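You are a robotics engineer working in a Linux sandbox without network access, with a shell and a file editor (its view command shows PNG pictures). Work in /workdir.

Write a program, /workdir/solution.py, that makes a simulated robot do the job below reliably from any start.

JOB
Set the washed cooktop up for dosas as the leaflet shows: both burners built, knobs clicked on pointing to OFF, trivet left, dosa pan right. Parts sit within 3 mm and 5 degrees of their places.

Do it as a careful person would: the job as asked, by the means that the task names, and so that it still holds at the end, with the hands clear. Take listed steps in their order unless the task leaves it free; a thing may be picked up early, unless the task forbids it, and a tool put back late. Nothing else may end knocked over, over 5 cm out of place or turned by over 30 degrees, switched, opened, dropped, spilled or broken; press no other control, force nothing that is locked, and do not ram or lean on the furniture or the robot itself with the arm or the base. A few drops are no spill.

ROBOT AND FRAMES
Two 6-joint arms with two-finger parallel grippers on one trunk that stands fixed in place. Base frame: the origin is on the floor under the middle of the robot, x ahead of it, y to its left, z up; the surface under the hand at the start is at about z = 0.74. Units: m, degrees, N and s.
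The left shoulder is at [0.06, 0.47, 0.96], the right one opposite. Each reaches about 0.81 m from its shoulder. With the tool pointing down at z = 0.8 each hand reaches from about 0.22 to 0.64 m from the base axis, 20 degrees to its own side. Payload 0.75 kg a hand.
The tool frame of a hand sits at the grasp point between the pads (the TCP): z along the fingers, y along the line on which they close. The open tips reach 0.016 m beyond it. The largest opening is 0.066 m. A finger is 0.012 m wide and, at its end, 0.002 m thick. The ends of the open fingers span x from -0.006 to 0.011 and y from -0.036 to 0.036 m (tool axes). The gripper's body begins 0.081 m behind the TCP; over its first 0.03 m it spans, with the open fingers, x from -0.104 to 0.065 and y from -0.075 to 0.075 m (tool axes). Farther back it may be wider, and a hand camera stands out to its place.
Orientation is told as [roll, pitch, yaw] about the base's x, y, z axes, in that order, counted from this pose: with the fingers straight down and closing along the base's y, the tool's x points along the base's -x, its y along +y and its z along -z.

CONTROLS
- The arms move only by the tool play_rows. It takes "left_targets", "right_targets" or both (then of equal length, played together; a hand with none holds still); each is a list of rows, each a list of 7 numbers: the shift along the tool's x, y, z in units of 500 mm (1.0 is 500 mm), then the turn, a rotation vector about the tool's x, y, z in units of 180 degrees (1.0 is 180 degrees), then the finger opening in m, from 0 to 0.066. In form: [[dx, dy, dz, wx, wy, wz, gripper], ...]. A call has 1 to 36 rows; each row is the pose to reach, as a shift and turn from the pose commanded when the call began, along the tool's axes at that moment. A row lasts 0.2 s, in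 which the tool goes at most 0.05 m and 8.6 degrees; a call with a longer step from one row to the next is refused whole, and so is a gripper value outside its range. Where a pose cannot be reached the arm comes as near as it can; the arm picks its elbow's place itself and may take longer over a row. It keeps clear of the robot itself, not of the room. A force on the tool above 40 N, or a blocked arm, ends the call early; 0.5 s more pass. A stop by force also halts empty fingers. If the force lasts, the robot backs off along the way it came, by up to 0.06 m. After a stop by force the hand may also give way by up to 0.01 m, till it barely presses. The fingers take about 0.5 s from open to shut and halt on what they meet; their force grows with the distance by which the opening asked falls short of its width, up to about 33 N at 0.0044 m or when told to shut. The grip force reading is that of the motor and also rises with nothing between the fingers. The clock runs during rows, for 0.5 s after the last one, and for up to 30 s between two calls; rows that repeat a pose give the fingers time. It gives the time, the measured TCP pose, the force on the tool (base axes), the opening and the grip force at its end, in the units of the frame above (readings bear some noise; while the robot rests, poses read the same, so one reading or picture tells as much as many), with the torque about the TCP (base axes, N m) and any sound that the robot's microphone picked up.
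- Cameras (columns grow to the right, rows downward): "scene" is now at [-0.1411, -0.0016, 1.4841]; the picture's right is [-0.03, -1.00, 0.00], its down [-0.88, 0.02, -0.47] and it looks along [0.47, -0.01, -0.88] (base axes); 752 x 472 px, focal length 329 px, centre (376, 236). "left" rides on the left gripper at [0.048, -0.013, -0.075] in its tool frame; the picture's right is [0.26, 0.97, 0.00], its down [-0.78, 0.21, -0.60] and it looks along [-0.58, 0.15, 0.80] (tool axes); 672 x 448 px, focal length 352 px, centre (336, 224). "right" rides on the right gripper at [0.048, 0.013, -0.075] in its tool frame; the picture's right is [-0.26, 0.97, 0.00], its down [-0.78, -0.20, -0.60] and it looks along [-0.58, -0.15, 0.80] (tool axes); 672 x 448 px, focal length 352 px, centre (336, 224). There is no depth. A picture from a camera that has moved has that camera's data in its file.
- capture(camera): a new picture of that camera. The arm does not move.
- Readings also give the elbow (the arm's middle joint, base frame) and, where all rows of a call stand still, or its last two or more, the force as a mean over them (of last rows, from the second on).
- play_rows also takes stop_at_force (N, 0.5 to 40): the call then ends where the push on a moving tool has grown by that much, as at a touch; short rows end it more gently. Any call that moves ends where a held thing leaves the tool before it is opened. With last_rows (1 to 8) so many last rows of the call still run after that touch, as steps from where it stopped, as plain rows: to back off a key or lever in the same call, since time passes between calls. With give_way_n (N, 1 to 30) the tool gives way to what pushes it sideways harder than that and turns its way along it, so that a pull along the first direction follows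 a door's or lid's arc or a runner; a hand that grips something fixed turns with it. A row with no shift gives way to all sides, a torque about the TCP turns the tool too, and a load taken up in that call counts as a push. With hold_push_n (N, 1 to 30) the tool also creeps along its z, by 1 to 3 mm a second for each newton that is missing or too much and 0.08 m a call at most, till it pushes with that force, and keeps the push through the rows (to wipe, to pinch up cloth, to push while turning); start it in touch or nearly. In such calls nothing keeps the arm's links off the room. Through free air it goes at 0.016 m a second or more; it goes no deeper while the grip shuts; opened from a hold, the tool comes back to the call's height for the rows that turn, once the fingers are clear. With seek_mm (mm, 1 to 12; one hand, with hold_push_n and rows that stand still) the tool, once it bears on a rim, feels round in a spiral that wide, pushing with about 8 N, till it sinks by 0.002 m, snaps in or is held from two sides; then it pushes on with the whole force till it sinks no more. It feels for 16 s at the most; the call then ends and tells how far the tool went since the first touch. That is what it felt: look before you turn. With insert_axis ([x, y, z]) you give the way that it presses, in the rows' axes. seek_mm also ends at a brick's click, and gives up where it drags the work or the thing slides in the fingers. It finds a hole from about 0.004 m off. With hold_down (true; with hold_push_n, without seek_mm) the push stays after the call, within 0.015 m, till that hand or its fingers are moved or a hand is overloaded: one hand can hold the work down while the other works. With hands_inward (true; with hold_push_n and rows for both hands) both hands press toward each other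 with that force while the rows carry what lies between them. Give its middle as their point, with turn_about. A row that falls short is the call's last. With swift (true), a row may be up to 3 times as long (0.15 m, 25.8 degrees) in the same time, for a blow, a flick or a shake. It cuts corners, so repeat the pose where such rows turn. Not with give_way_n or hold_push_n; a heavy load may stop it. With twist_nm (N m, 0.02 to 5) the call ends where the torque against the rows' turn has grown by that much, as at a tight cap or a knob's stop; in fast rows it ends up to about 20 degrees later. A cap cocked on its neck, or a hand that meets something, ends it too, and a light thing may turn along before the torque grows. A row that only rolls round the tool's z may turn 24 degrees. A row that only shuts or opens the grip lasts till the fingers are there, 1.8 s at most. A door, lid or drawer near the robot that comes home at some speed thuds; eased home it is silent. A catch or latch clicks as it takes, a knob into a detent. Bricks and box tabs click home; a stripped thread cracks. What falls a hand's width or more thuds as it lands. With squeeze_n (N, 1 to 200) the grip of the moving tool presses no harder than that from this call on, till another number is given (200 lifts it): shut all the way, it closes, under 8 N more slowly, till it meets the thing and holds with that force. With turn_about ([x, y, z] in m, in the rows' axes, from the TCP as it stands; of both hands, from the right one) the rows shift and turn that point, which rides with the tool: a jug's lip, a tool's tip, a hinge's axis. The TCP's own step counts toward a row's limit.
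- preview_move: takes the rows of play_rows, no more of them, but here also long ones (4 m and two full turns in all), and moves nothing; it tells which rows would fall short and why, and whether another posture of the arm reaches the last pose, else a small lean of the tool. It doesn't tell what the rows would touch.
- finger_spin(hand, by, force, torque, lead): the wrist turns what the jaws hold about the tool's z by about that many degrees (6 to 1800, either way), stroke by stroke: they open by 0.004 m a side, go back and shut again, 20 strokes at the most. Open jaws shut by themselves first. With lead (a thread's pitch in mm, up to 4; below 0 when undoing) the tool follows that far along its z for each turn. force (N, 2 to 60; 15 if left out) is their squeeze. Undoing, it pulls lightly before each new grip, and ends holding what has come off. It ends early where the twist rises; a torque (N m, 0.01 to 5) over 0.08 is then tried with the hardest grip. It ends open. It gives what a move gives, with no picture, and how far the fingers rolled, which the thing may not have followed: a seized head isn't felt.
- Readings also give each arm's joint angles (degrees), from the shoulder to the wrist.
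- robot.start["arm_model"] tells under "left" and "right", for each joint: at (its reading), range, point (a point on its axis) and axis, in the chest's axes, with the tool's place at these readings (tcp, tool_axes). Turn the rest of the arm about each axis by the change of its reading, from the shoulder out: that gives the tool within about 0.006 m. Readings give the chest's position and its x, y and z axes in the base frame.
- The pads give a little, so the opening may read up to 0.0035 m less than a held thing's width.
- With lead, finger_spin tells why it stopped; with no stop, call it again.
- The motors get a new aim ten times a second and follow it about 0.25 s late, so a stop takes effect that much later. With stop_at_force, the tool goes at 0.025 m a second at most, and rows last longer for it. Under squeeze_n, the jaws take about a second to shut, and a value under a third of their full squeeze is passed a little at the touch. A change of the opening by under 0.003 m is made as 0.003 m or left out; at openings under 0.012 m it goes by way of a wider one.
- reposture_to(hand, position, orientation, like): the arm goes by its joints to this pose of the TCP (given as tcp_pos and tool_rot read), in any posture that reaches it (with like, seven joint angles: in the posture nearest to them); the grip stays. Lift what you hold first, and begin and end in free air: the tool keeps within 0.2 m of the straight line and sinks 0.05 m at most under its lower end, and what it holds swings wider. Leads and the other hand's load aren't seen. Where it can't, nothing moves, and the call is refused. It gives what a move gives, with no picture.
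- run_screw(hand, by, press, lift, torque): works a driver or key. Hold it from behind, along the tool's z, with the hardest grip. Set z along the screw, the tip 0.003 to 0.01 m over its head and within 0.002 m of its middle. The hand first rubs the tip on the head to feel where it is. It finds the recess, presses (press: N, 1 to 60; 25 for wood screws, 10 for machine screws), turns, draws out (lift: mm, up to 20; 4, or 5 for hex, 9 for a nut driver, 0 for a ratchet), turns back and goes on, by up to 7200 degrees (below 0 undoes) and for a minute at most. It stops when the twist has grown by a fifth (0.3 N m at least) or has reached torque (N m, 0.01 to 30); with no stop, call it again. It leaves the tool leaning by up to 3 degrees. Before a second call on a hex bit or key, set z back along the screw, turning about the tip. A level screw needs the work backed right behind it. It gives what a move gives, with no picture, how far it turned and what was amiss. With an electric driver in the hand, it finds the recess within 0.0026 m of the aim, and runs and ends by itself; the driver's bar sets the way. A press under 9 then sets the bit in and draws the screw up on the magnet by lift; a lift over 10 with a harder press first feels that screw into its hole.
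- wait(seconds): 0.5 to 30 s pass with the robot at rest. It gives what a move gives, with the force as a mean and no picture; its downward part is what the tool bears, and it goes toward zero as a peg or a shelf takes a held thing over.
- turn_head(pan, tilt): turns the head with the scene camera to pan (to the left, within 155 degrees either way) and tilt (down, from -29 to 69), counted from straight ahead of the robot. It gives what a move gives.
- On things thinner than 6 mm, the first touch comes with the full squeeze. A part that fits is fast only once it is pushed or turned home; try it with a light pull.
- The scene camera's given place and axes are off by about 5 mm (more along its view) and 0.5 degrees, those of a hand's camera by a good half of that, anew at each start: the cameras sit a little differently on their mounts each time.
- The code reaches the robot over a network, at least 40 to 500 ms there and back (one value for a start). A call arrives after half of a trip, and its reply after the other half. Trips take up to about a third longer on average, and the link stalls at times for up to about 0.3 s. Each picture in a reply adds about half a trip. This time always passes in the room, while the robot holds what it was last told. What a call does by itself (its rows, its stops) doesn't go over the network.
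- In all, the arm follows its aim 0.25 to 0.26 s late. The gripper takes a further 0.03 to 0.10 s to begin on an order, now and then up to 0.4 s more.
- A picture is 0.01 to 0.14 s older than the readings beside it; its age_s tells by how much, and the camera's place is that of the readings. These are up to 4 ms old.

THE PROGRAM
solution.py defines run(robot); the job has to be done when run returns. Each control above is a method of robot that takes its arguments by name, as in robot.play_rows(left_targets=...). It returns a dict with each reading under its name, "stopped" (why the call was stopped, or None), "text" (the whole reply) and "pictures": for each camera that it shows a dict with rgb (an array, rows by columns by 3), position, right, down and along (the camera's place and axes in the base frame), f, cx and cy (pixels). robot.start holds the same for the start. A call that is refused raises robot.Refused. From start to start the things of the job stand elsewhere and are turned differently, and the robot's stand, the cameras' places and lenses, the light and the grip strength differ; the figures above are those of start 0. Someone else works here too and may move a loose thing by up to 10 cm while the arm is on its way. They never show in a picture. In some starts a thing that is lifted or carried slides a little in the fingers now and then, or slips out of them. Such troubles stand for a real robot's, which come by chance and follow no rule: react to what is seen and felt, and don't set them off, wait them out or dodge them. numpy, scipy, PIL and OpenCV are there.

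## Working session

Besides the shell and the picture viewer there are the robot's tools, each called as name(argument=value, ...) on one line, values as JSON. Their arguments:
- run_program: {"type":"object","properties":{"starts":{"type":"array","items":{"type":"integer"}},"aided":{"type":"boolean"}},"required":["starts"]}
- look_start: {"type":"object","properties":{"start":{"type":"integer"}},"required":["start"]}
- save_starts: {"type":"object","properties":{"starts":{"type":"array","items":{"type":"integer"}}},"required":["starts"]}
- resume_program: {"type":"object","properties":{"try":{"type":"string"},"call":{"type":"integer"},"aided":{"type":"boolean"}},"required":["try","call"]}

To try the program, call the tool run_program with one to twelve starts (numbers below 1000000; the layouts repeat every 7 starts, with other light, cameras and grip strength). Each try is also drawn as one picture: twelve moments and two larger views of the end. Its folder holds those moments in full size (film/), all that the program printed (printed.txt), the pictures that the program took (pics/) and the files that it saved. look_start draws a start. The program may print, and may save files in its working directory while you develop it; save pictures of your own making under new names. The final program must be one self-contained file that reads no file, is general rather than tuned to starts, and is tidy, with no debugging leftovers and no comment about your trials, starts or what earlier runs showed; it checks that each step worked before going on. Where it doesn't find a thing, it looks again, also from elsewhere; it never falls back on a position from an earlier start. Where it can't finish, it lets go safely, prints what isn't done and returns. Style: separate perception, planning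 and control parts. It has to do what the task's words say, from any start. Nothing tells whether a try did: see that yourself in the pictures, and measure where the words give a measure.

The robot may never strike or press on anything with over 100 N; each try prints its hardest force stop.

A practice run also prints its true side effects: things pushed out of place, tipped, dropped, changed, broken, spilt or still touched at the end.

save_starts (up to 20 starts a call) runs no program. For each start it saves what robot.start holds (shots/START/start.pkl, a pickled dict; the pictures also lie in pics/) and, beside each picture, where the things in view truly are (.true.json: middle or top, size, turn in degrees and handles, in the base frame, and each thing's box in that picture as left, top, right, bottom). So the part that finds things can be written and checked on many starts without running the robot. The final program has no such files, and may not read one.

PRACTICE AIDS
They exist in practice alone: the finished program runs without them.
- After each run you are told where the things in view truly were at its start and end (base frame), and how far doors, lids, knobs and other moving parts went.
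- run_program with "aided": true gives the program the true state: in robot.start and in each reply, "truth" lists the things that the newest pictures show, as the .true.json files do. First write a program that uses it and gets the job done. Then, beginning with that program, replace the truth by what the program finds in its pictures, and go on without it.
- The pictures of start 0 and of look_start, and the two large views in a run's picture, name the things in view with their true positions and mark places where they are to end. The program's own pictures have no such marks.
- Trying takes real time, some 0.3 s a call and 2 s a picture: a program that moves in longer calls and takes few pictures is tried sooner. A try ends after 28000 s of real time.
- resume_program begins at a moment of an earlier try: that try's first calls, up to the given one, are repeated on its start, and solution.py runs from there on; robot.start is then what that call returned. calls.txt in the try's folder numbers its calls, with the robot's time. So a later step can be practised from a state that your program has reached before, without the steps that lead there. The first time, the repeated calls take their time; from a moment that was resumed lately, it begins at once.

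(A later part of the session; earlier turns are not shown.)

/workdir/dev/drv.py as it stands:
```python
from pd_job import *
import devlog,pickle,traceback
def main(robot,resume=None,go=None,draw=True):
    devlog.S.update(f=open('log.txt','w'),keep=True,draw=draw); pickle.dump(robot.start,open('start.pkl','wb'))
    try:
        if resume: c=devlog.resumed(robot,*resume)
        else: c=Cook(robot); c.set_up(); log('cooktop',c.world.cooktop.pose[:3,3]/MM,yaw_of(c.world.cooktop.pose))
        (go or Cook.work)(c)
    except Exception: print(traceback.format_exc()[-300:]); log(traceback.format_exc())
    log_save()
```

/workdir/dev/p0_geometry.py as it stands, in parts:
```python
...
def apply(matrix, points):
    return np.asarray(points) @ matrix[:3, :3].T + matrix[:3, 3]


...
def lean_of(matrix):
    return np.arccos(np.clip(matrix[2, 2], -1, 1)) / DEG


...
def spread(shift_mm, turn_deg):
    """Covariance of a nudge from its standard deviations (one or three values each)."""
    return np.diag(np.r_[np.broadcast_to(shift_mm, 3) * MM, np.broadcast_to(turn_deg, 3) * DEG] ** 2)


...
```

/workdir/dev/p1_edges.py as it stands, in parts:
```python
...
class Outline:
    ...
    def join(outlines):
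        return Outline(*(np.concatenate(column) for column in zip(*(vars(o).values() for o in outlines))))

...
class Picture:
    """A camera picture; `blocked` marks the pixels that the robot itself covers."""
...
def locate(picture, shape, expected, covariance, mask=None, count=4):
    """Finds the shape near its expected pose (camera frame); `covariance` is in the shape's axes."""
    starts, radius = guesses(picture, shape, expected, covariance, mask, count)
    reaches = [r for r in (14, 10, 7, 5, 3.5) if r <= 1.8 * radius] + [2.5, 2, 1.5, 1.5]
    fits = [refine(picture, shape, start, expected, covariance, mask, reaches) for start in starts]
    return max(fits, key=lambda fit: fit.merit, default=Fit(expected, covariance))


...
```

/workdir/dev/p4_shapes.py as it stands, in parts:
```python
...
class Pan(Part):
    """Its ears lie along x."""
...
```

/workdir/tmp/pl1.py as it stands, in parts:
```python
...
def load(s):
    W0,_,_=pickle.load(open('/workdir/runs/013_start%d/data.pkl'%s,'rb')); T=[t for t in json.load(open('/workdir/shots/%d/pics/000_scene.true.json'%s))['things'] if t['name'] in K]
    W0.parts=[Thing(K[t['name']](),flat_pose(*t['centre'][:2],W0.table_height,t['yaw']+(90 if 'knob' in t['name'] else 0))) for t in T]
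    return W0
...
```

```bash
cd /workdir/dev; cat p1_edges.py; cat ../tmp/t_pan.py
```

```text
from p0_geometry import *  #dev

# ======================================================================================
# Perception 1: fitting the outline of a known shape to the edges in a picture.
# ======================================================================================

GREY, YELLOW = 0, 1
DIRECTIONS = 16


@dataclass
class Outline:
    """Edge points of a shape. `sign` is +1 where the picture is brighter on the `out` side,
    -1 where it is darker there and 0 where it may be either."""
    points: np.ndarray
    tangent: np.ndarray
    out: np.ndarray
    sign: np.ndarray
    channel: np.ndarray
    weight: np.ndarray

    @staticmethod
    def of(points, tangent, out, sign, channel=GREY, weight=1.0):
        count = len(points)
        return Outline(points, np.broadcast_to(tangent, (count, 3)), np.broadcast_to(out, (count, 3)),
                       np.full(count, sign), np.full(count, channel), np.full(count, weight))

    @staticmethod
    def join(outlines):
        return Outline(*(np.concatenate(column) for column in zip(*(vars(o).values() for o in outlines))))

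    def __getitem__(self, keep):
        return Outline(*(column[keep] for column in vars(self).values()))

    def __len__(self):
        return len(self.points)

    def moved(self, frame):
        axes = frame[:3, :3].T
        return Outline(apply(frame, self.points), self.tangent @ axes, self.out @ axes,
                       self.sign, self.channel, self.weight)


class Picture:
    """A camera picture; `blocked` marks the pixels that the robot itself covers."""

    def __init__(self, data):
        self.focal = float(data["f"])
        self.centre = np.array([data["cx"] - 0.5, data["cy"] - 0.5])
        left, _, right = np.linalg.svd(np.array([data["right"], data["down"], data["along"]], float).T)
        self.camera = pose(data["position"], left @ right)
        self.prepare(data["rgb"])

    def with_pixels(self, rgb):
        other = copy.copy(self)
        other.prepare(rgb)
        return other

    def prepare(self, rgb):
        self.rgb = np.uint8(rgb)
        self.height, self.width = self.rgb.shape[:2]
        self.blocked = np.zeros((self.height, self.width), np.uint8)
        colour = self.rgb.astype(np.float32)
        grey = cv2.GaussianBlur(colour @ np.float32([0.33, 0.45, 0.22]), (0, 0), 0.7)
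        self.white = float(np.percentile(grey[::4, ::4], 90))
        smooth = cv2.GaussianBlur(colour, (0, 0), 0.9)
        yellow = 200 * (smooth[..., 0] - smooth[..., 2]) / (smooth[..., 0] + smooth[..., 2] + 40)
        self.channels = [grey * np.float32(200 / self.white), yellow]
        self.scales = [cv2.GaussianBlur(self.channels[GREY], (0, 0), 2) * 0.035 + 1.2, np.full_like(yellow, 5.0)]
        self._maps = {}

    def project(self, points):
        """Pixels of points that are given in the camera's frame."""
        return self.centre + self.focal * points[..., :2] / np.maximum(points[..., 2:], 1e-3)

    def rays(self, pixels):
        plane = (np.asarray(pixels, float) - self.centre) / self.focal
        return np.concatenate([plane, np.ones_like(plane[..., :1])], -1)

    def sample(self, image, pixels):
        flat = np.float32(pixels).reshape(len(pixels), -1, 2)
        values = cv2.remap(image, flat[..., 0], flat[..., 1], cv2.INTER_LINEAR, borderMode=cv2.BORDER_REPLICATE)
        return values.reshape(pixels.shape[:-1])

    def shows(self, pixels, mask=None, border=3):
        column, row = np.moveaxis(np.rint(np.clip(pixels, -1, 9999)).astype(np.int32), -1, 0)
        inside = (column >= border) & (column < self.width - border) & (row >= border) & (row < self.height - border)
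        mask = self.blocked if mask is None else mask
        return inside & (mask[np.clip(row, 0, self.height - 1), np.clip(column, 0, self.width - 1)] == 0)

    def edge_maps(self, channel, radius):
        """For each direction, how well an edge that faces that way shows within `radius` pixels;
        the second half of the stack is for edges of either sign."""
        if (channel, 0) not in self._maps:
            image = cv2.GaussianBlur(self.channels[channel], (0, 0), 0.7)
            across, down = (cv2.Sobel(image, cv2.CV_32F, *axis, scale=1 / 8) for axis in ((1, 0), (0, 1)))
            size = np.hypot(across, down) + 1e-6
            strength = size ** 2 / (size ** 2 + self.scales[channel] ** 2)
            maps = []
            for angle in np.arange(DIRECTIONS) * 2 * np.pi / DIRECTIONS:
                facing = (across * np.float32(np.cos(angle)) + down * np.float32(np.sin(angle))) / size
                maps.append(np.uint8(255 * strength * np.clip((facing - 0.82) / 0.14, 0, 1)))
            half = DIRECTIONS // 2
            self._maps[channel, 0] = maps + [np.maximum(maps[i], maps[i + half]) for i in range(half)]
        if (channel, radius) not in self._maps:
            kernel = cv2.getStructuringElement(cv2.MORPH_ELLIPSE, (2 * radius + 1,) * 2)
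            self._maps[channel, radius] = np.array([cv2.dilate(m, kernel) for m in self._maps[channel, 0]])
        return self._maps[channel, radius]


@dataclass
class Fit:
    """A shape's pose in the camera's frame, with the share of its outline that was found there."""
    pose: np.ndarray
    covariance: np.ndarray
    support: float = 0.0
    length: float = 0.0
    surprise: float = 0.0

    @property
    def merit(self):
        return self.support - 0.004 * self.surprise ** 2


class Trace:
    """An outline as it falls on the picture: pixels, normals, and their change with a nudge."""

    def __init__(self, picture, outline, placed, mask=None, whole=False, most=np.inf, step=2.5):
        points = apply(placed, outline.points)
        pixels = picture.project(points)
        keep = np.flatnonzero((points[:, 2] > 0.02) & (whole | picture.shows(pixels, mask)))
        keep = keep[np.linspace(0, len(keep) - 1, min(len(keep), most)).astype(int)]
        outline, points, pixels = outline[keep], points[keep], pixels[keep]
        depth = points[:, 2]
        slope = np.zeros((len(points), 2, 3))
        slope[:, 0, 0] = slope[:, 1, 1] = 1
        slope[:, :, 2] = -points[:, :2] / depth[:, None]
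        slope = (slope * (picture.focal / depth)[:, None, None]) @ placed[:3, :3]
        along = np.einsum("nij,nj->ni", slope, outline.tangent)
        normal = unit(np.c_[along[:, 1], -along[:, 0]])
        normal *= np.where(np.einsum("ni,nij,nj->n", normal, slope, outline.out) < 0, -1, 1)[:, None]
        self.outline, self.points, self.pixels, self.normal = outline, points, pixels, normal
        self.weight = outline.weight * np.minimum(np.linalg.norm(along, axis=1) / step, 1.0)
        self.motion = np.concatenate([slope, np.cross(outline.points[:, None], slope)], axis=2)
        self.across = np.einsum("ni,nij->nj", normal, self.motion)


def nearest_edges(picture, trace, reach):
    """For each point: the offset along its normal to the likeliest edge, and how clear that edge is."""
    offsets = np.arange(-np.ceil(reach) - 2, np.ceil(reach) + 2.1, 0.5)
    along = trace.normal[:, ::-1] * [1, -1]
    pixels = (trace.pixels[:, None, None] + offsets[None, :, None, None] * trace.normal[:, None, None]
              + np.array([-1.2, 0, 1.2])[None, None, :, None] * along[:, None, None])
    slope = np.zeros((len(pixels), len(offsets) - 2))
    for channel in np.unique(trace.outline.channel):
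        these = trace.outline.channel == channel
        profile = picture.sample(picture.channels[channel], pixels[these]).mean(2)
        scale = picture.sample(picture.scales[channel], trace.pixels[these][:, None])
        slope[these] = (profile[:, 2:] - profile[:, :-2]) / scale
    sign = trace.outline.sign[:, None]
    slope = np.where(sign == 0, np.abs(slope), np.maximum(slope * sign, 0))
    slope = cv2.GaussianBlur(slope, (5, 1), 0.9)
    before, middle, after = slope[:, :-2], slope[:, 1:-1], slope[:, 2:]
    place = offsets[2:-2] + 0.25 * (after - before) / np.maximum(2 * middle - before - after, 1e-6)
    clear = np.where((middle >= before) & (middle > after), middle ** 2 / (middle ** 2 + 1), 0)
    best = np.argmax(clear * middle ** 0.25 * np.exp(-(place / reach) ** 2), axis=1)
    rows = np.arange(len(best))
    return np.clip(place[rows, best], -2 * reach, 2 * reach), clear[rows, best]


def refine(picture, shape, start, expected, covariance, mask=None, reaches=(6, 4, 3, 2, 1.5, 1.5)):
    """Pulls the shape's outline from `start` onto the picture's edges, held by what was expected."""
    placed, stiffness = start, np.linalg.inv(covariance)
    slack = max(1.2, shape.roughness * picture.focal / norm(start[:3, 3]))
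    for reach in np.maximum(reaches, 1.25 * slack):
        trace = Trace(picture, shape.outline(inverse(placed)[:3, 3]), placed, mask)
        if len(trace.pixels) < 8:
            return Fit(expected, covariance)
        offset, clear = nearest_edges(picture, trace, reach)
        gone, step = difference(expected, placed), np.zeros(6)
        for _ in range(4):
            miss = offset - trace.across @ step
            weight = trace.weight * clear / (1 + (miss / (0.4 * reach)) ** 2) ** 2 / (0.5 * reach) ** 2
            information = (trace.across.T * weight) @ trace.across + stiffness
            step = np.linalg.solve(information, (trace.across.T * weight) @ offset - stiffness @ gone)
        placed = placed @ nudge(step)
    found = np.minimum(1.6 * clear, 1) * np.exp(-(miss / slack) ** 2)
    gone = difference(expected, placed)
    length = float(trace.weight.sum())
    return Fit(placed, np.linalg.inv(information), float(found @ trace.weight) / (length + 5), length,
               float(np.sqrt(gone @ stiffness @ gone)))


def edge_strength(picture, trace, pixels, radius):
    """How well each of the trace's points lies on an edge, for each set of pixels in `pixels`."""
    sign = trace.outline.sign
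    facing = trace.normal * np.where(sign < 0, -1, 1)[:, None]
    layer = np.rint(np.arctan2(facing[:, 1], facing[:, 0]) * DIRECTIONS / (2 * np.pi)).astype(int) % DIRECTIONS
    layer = np.where(sign == 0, DIRECTIONS + layer % (DIRECTIONS // 2), layer)
    column = np.clip(np.rint(pixels[..., 0]).astype(np.int32), 0, picture.width - 1)
    row = np.clip(np.rint(pixels[..., 1]).astype(np.int32), 0, picture.height - 1)
    strength = np.zeros(row.shape, np.float32)
    for channel in np.unique(trace.outline.channel):
        these = trace.outline.channel == channel
        strength[:, these] = picture.edge_maps(channel, radius)[layer[these], row[:, these], column[:, these]]
    return strength / 255


def guesses(picture, shape, expected, covariance, mask, count):
    """The poses within the expected spread at which the outline matches best, on a coarse grid."""
    trace = Trace(picture, shape.outline(inverse(expected)[:3, 3]), expected, mask, most=160)
    if len(trace.pixels) < 8:
        return [], 0
    root = np.linalg.cholesky(covariance)
    share = np.sqrt(trace.weight / trace.weight.sum())[:, None]
    _, sizes, axes = np.linalg.svd(share * trace.across @ root, full_matrices=False)
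    for radius in (2, 3, 4, 6, 8, 11):
        halves = np.floor(2.6 * sizes / radius + 0.4).astype(int)
        if np.prod(2.0 * halves + 1) < 16000:
            break
    grid = np.stack(np.meshgrid(*(np.arange(-h, h + 1) * radius / max(s, 1e-9) for h, s in zip(halves, sizes))), -1)
    grid = grid.reshape(-1, 6)
    grid = grid[np.linalg.norm(grid, axis=1) < 3.3]
    deltas = grid @ axes @ root.T
    pixels = np.float32(trace.pixels) + (np.float32(deltas) @ np.float32(trace.motion).reshape(-1, 6).T
                                         ).reshape(len(grid), -1, 2)
    score = edge_strength(picture, trace, pixels, radius) @ trace.weight / trace.weight.sum() - 0.006 * (grid ** 2).sum(1)
    best = []
    for _ in range(count if radius < 6 else 3 * count):
        index = np.argmax(score)
        if np.isfinite(score[index]):
            best.append(expected @ nudge(deltas[index]))
        score[np.linalg.norm((grid - grid[index]) * sizes, axis=1) < 1.8 * radius] = -np.inf
    return best, radius


def locate(picture, shape, expected, covariance, mask=None, count=4):
    """Finds the shape near its expected pose (camera frame); `covariance` is in the shape's axes."""
    starts, radius = guesses(picture, shape, expected, covariance, mask, count)
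    reaches = [r for r in (14, 10, 7, 5, 3.5) if r <= 1.8 * radius] + [2.5, 2, 1.5, 1.5]
    fits = [refine(picture, shape, start, expected, covariance, mask, reaches) for start in starts]
    return max(fits, key=lambda fit: fit.merit, default=Fit(expected, covariance))


def circle(radius, height, sign, channel=GREY, weight=1.0, step=1.2 * MM, centre=(0, 0), arc=(0, 360)):
    count = int(np.clip(radius * (arc[1] - arc[0]) * DEG / step, 12, 300))
    angle = (arc[0] + (np.arange(count) + 0.5) * (arc[1] - arc[0]) / count) * DEG
    out = np.c_[np.cos(angle), np.sin(angle), 0 * angle]
    tangent = np.cross(UP, out) * radius * (arc[1] - arc[0]) * DEG / count
    return Outline.of(out * radius + [*centre, height], tangent, out, sign, channel, weight)


def segment(first, last, out, sign, channel=GREY, weight=1.0, step=1.2 * MM, trim=0.6 * MM):
    first, last = np.asarray(first, float), np.asarray(last, float)
    length, along = norm(last - first) - 2 * trim, unit(last - first)
    count = max(1, int(round(length / step)))
    points = first + (trim + (np.arange(count)[:, None] + 0.5) * length / count) * along
    return Outline.of(points, along * length / count, out, sign, channel, weight)


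def chain(corners, sign, **options):
    """The sides between level corners that run counter-clockwise round a thing."""
    corners = np.asarray(corners, float)
    return Outline.join([segment(a, b, np.cross(b - a, UP), sign, **options) for a, b in zip(corners, corners[1:])])


def rectangle(x0, x1, y0, y1, height, sign, **options):
    return chain([(x, y, height) for x, y in ((x0, y0), (x1, y0), (x1, y1), (x0, y1), (x0, y0))], sign, **options)


def flanks(lower, upper, eye, sign, channel=GREY, weight=1.0, centre=(0, 0)):
    """The two silhouette lines of an upright cone between two (radius, height) pairs."""
    slope = (lower[0] - upper[0]) / (upper[1] - lower[1])
    towards = eye[:2] - centre
    cosine = (lower[0] + slope * (lower[1] - eye[2])) / max(norm(towards), 1e-6)
    lines = []
    for side in (-1, 1) if abs(cosine) < 0.98 else ():
        angle = np.arctan2(towards[1], towards[0]) + side * np.arccos(cosine)
        out = np.array([np.cos(angle), np.sin(angle), 0])
        ends = [out * radius + [*centre, height] for radius, height in (lower, upper)]
        lines.append(segment(*ends, out + slope * UP, sign, channel, weight, step=MM))
    return lines


def prism(corners, low, high, eye, sign, **options):
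    """The silhouette of a counter-clockwise polygon that is drawn out along z."""
    corners = np.asarray(corners, float)
    following = np.roll(corners, -1, 0)
    outs = unit(np.cross(np.c_[following - corners, np.zeros(len(corners))], UP))
    facing = ((eye[:2] - corners) * outs[:, :2]).sum(1) > 0
    lines = []
    for index, (first, last, out) in enumerate(zip(corners, following, outs)):
        for height, cap in ((low, -1), (high, 1)):
            if facing[index] != (cap * (eye[2] - height) > 0) and norm(last - first) > 1.5 * MM:
                lines.append(segment((*first, height), (*last, height), out + cap * UP, sign, **options))
        if facing[index] != facing[index - 1] and high - low > 4 * MM:
            lines.append(segment((*first, low), (*first, high), out + outs[index - 1], sign, **options))
    return lines


def silhouette(core, half_width, half_height, eye, side):
    """The outer (side 1) or inner (side -1) silhouette of a level bar of oval section round a core line."""
    out = unit(core.out)
    normal = unit(np.cross(core.tangent, eye - core.points))
    normal *= side * np.where((normal * out).sum(1, keepdims=True) < 0, -1, 1)
    sideways, upward = half_width * (normal * out).sum(1, keepdims=True), half_height * normal[:, 2:]
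    offset = (half_width * sideways * out + half_height * upward * UP) / np.hypot(sideways, upward)
    return replace(core, points=core.points + offset, out=normal)


def tinted(outline, sign, weight=1.0):
    """The same edges as they show in yellowness, which tells a grey thing from its shadow."""
    return Outline.of(outline.points, outline.tangent, outline.out, sign, YELLOW, weight)


class Lathe:
    """A body of revolution, from its counter-clockwise (radius, height) profile in mm."""
    CELL = 0.25

    def __init__(self, profile, rims, step=1.2 * MM):
        self.profile = np.array(profile, float) * MM
        self.rims, self.step = rims, step
        cells = np.int32(np.rint(np.array(profile) / self.CELL))
        inside = np.zeros(cells.max(0)[::-1] + 2, np.uint8)
        cv2.fillPoly(inside, [cells], 1)
        self.inside = cv2.erode(inside, np.ones((3, 3), np.uint8))
        self.inside[0] = 0
        self.steps = np.geomspace(1.2 * MM, 2.2 * self.profile.max(), 26)

    def pierced(self, points, directions):
        samples = (points[:, None] + self.steps[:, None] * unit(directions)[:, None]) / (self.CELL * MM)
        row = np.clip(np.rint(samples[..., 2]), 0, self.inside.shape[0] - 1).astype(int)
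        column = np.minimum(np.rint(np.hypot(samples[..., 0], samples[..., 1])), self.inside.shape[1] - 1).astype(int)
        return self.inside[row, column].any(1)

    def outline(self, eye, sign, channel=GREY, inner_weight=0.5):
        """Silhouettes take the given sign and channel; edges within the body may have either sign."""
        sides = np.roll(self.profile, -1, 0) - self.profile
        normals = unit(sides[:, ::-1] * [1, -1])
        lines = []
        for index in self.rims:
            rim = circle(*self.profile[index], sign, channel, step=self.step)
            radial, upward = normals[index] + normals[index - 1]
            rim.out = rim.out * radial + UP * upward
            lines.append(rim)
        for corner, side in zip(self.profile, sides):
            if side[1] > 3 * MM:
                lines += flanks(corner, corner + side, eye, sign, channel)
        edges = Outline.join(lines)
        edges = edges[~self.pierced(edges.points, eye - edges.points)]
        inner = self.pierced(edges.points, edges.points - eye)
        edges.sign[inner], edges.channel[inner] = 0, GREY
        edges.weight[inner] *= inner_weight
        return edges
import sys; sys.path.insert(0,'/workdir/dev')
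from drv import *
from viz import *
class P2(Pan):
    def __init__(s,p):
        s.p=p; s.RIM=Outline.join([circle(p['R']-p['a'],p['Z'],1,step=2*MM,arc=a) for a in ((18,162),(198,342))]); s.FOOT=circle(p['Rb'],p['zb'],1,step=2*MM)
        ear=Pan.EAR.copy(); ear[:,2]+=p['ez']+p['es']*(ear[:,0]-.12)/.05; ear[:,0]+=p['ex']*(ear[:,0]-.12)/.05
        e=chain(ear,1,trim=0); e.points=e.points+unit(e.out)*(p['eo']-.0008); s.EARS=Outline.join([e,e.moved(pose(rotation=rot_z(180)))])
    def outline(s,eye):
        p=s.p
        def foot_shows(l):
            n=l.out*(p['Z']-.002)-UP*(p['R']-p['Rb']); return (((eye-l.points)*n).sum(1)>0)==(eye[2]>.01)
        return Outline.join([silhouette(s.RIM[~foot_shows(s.RIM)],p['a'],p['b'],eye,1),s.FOOT[foot_shows(s.FOOT)],silhouette(s.EARS,.0008,p['eh'],eye,1)])
obs=[]
for run in ('055','057','056'):
  import glob
  for o in pickle.load(open(glob.glob('/workdir/runs/'+run+'*/obs.pkl')[0],'rb')):
    if o['cam']=='scene' or (run=='057' and o['n'] in (598,)): continue
    pic=Picture(dict(f=o['f'],cx=o['c'][0]+.5,cy=o['c'][1]+.5,right=[1,0,0],down=[0,1,0],along=[0,0,1],position=[0,0,0],rgb=o['rgb']))
    w=o['eye']@o['pose']; flat=lean_of(w)<1.2
    if flat:
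        z=o['cook'][2,3]-Cooktop.ABOVE_TABLE if w[2,3]<.8 else w[2,3]
        E=inverse(o['eye'])@flat_pose(*w[:2,3],z,yaw_of(w)); cov=spread((3,3,.7),(.25,.25,3))
    else: E=o['pose']; cov=spread(5,4)
    obs.append(dict(pic=pic,pose=o['pose'],expected=E,cov=cov,mask=o['mask'],n=run+'_%d'%o['n'],flat=flat))
par=dict(R=.1235,a=.0015,b=.0015,Z=.0215,Rb=.100,zb=0.0,ez=-.001,es=0.,ex=0.,eo=0.,eh=.0018)
for k in range(2): par=bundle(obs,lambda p,o:P2(p),par,['R','a','b','Z','Rb','zb','ez','es','ex','eo','eh'])
pickle.dump(par,open('/workdir/tmp/panpar.pkl','wb'))
print(' '.join('%s:%.2f'%(o['n'],o['fit'].support) for o in obs))
sel=[o for o in obs if o['n'] in ('057_501','057_503','057_513','057_562','057_564','057_582','057_547','055_563','057_515')]
mont([overlay(o['pic'],[(P2(par),o['pose'],o['mask'])],1.5) for o in sel],3,.65,labels=[o['n'] for o in sel])
```

```bash
cd /workdir/dev; grep -n "class Pan" -A32 p4_shapes.py; cat > ../tmp/t_pan2.py <<'E'
import sys; sys.path.insert(0,'/workdir/dev')
from drv import *
from viz import *
import glob,time
pan=Pan()
for run in ('057','058'):
  for o in pickle.load(open(glob.glob('/workdir/runs/'+run+'*')[0]+'/obs.pkl','rb')):
    if o['cam']!='left' or o['n']<555: continue
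    pic=Picture(dict(f=o['f'],cx=o['c'][0]+.5,cy=o['c'][1]+.5,right=[1,0,0],down=[0,1,0],along=[0,0,1],position=[0,0,0],rgb=o['rgb']))
    out=[]
    for cov,cnt in ((spread(1.5,1),4),(spread(4,3),4),(spread(4,3),10),(spread((6,6,3),(3,2,4)),10)):
        t=time.time(); f=locate(pic,pan,o['expected'],cov,o['mask'],cnt)
        w=o['eye']@f.pose; T=[t for t in o['truth'] if 'pan' in t['name'] and 'dosa' in t['name']]
        e=(apply(w,(0,0,pan.height/2))-T[0]['centre'])*1000 if T else np.zeros(3)
        out.append('%.2f [%5.1f %5.1f %5.1f]'%(f.support,*e))
    print(run,o['n'],'lean %2.0f'%lean_of(w),' | '.join(out),'%.1fs'%(time.time()-t))
E
python3 ../tmp/t_pan2.py
```

```text
176:class Pan(Part):
177-    """Its ears lie along x."""
178-    name, period = "dosa pan", 180
179-    HALF_EAR = np.array([(121.3, -32, 19.7), (134.2, -26.5, 20.5), (149.3, -20.8, 21.4), (161.3, -14.9, 22.1),
180-                         (169.2, -9.9, 22.7), (173.6, -3.8, 23)]) * MM
181-    EAR = np.vstack([HALF_EAR, HALF_EAR[::-1] * [1, -1, 1]])
182-    RIM = Outline.join([circle(0.1237, 0.0206, 1, step=2 * MM, arc=(18 + half, 162 + half)) for half in (0, 180)])
183-    EARS = Outline.join([chain(ear, 1, trim=0) for ear in (EAR, EAR * [-1, -1, 1])])
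184-    hulls = [drum((100, 0), (125.5, 20.5), (123.5, 24), count=73)] + [
185-        np.vstack([ear + 3 * MM * UP, ear - 1.5 * MM * UP]) for ear in (EAR, EAR * [-1, 1, 1])]
186-
187-    def outline(self, eye):
188-        return Outline.join([silhouette(self.RIM, 0.1 * MM, 0.8 * MM, eye, 1),
189-                             silhouette(self.EARS, 0.8 * MM, 1.5 * MM, eye, 1)])
057 562 lean 79 0.31 [-10.4  -9.7   4.6] | 0.76 [ -1.7  -7.5   0.8] | 0.76 [ -1.7  -7.5   0.8] | 0.83 [  1.2   2.9  -0.1] 0.1s
057 564 lean 79 0.62 [ -2.3 -11.2   2.4] | 0.61 [ -2.8 -12.5   2.5] | 0.71 [ -0.3  -2.8   0.5] | 0.73 [  0.6   0.2  -0.1] 0.4s
057 573 lean 67 0.55 [ -3.7 -10.8   2.6] | 0.59 [ -2.5  -6.3   1.3] | 0.59 [ -2.5  -6.3   1.3] | 0.65 [ -1.6 -16.6  -1.9] 0.3s
057 578 lean  5 0.29 [ -4.7 -11.9  -3.3] | 0.74 [ -1.4  -4.2   0.0] | 0.74 [ -1.4  -4.2   0.0] | 0.74 [ -1.6  -3.7   0.2] 0.3s
057 582 lean  5 0.26 [ -4.3 -10.9  -1.5] | 0.76 [ -1.2  -2.9   1.0] | 0.76 [ -1.2  -2.9   1.0] | 0.75 [ -1.3  -0.7   1.5] 0.4s
057 586 lean  3 0.63 [ -2.3 -10.5  -1.0] | 0.74 [ -1.8  -2.8   1.2] | 0.74 [ -1.8  -2.8   1.2] | 0.74 [ -1.9  -2.6   1.2] 0.4s
057 591 lean  3 0.66 [ -1.8  -9.2  -1.4] | 0.75 [ -1.6  -3.6   0.2] | 0.75 [ -1.6  -3.6   0.2] | 0.75 [ -1.6  -3.4   0.3] 0.4s
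057 598 lean 10 0.06 [-23.1 -12.7  20.1] | 0.59 [-21.2 -14.3  26.6] | 0.59 [-21.2 -14.3  26.6] | 0.47 [-21.2 -15.4  24.1] 0.4s
058 560 lean 79 0.34 [-10.1  -9.7   4.0] | 0.62 [  1.6  -5.8   1.4] | 0.62 [  1.6  -5.8   1.4] | 0.69 [  0.5  -0.1   0.5] 0.1s
058 563 lean 79 0.59 [  1.4  -5.9  -1.2] | 0.76 [  0.8   0.1  -0.2] | 0.76 [  0.8   0.1  -0.2] | 0.76 [  0.9   0.2  -0.2] 0.4s
058 571 lean 71 0.34 [  4.2  -0.9 -21.2] | 0.60 [  3.8  -2.4 -16.9] | 0.61 [  2.6  -0.0 -15.1] | 0.63 [  3.0  -4.9 -15.0] 0.1s
058 571 lean 71 0.34 [  4.2  -0.9 -21.2] | 0.60 [  3.8  -2.4 -16.9] | 0.61 [  2.6  -0.0 -15.1] | 0.63 [  3.0  -4.9 -15.0] 0.1s
058 574 lean  1 0.66 [  7.8  -7.8  -1.8] | 0.75 [ -0.4 -10.1  -1.8] | 0.75 [ -0.4 -10.1  -1.8] | 0.73 [ -0.7  -9.4  -1.5] 0.3s
058 577 lean  1 0.66 [  7.8  -6.8  -1.7] | 0.74 [  0.1  -9.0  -1.8] | 0.74 [  0.1  -9.0  -1.8] | 0.74 [  0.1  -9.1  -1.8] 0.4s
058 580 lean  1 0.66 [  8.3  -7.6  -1.6] | 0.73 [  0.7  -9.5  -1.7] | 0.73 [  0.7  -9.5  -1.7] | 0.71 [ -1.3  -4.0  -0.0] 0.4s
058 599 lean  0 0.78 [ -1.4  -4.0   0.8] | 0.78 [ -1.4  -3.9   0.8] | 0.78 [ -1.4  -3.9   0.8] | 0.78 [ -1.4  -3.9   0.8] 0.4s
058 604 lean  0 0.76 [ -1.5  -3.5   0.5] | 0.76 [ -1.5  -3.6   0.5] | 0.76 [ -1.5  -3.6   0.5] | 0.76 [ -1.5  -3.7   0.5] 0.4s
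058 609 lean  2 0.59 [ -6.3  -1.0  -0.7] | 0.78 [ -1.7  -3.2   0.5] | 0.78 [ -1.7  -3.2   0.5] | 0.78 [ -1.7  -3.3   0.5] 0.4s
058 612 lean  2 0.79 [ -2.2  -3.4   1.5] | 0.70 [ -1.9   0.8   0.6] | 0.70 [ -1.9   0.8   0.6] | 0.76 [ -2.1  -2.3   1.8] 0.4s
058 615 lean  1 0.80 [ -2.1  -3.2   0.4] | 0.78 [ -2.0  -2.2   0.7] | 0.80 [ -2.1  -3.3   0.4] | 0.81 [ -2.1  -3.3   0.4] 0.4s
058 618 lean  0 0.81 [ -2.1  -3.2   0.6] | 0.78 [ -2.0  -2.2   0.9] | 0.78 [ -2.0  -2.2   0.9] | 0.81 [ -2.1  -3.3   0.6] 0.1s
058 621 lean  0 0.81 [ -2.2  -2.9   0.6] | 0.81 [ -2.2  -2.9   0.6] | 0.81 [ -2.2  -2.9   0.6] | 0.81 [ -2.2  -2.9   0.6] 0.4s
058 624 lean  0 0.81 [ -2.0  -3.7   0.7] | 0.81 [ -2.0  -3.7   0.7] | 0.81 [ -2.0  -3.7   0.7] | 0.81 [ -2.0  -3.7   0.7] 0.3s
```

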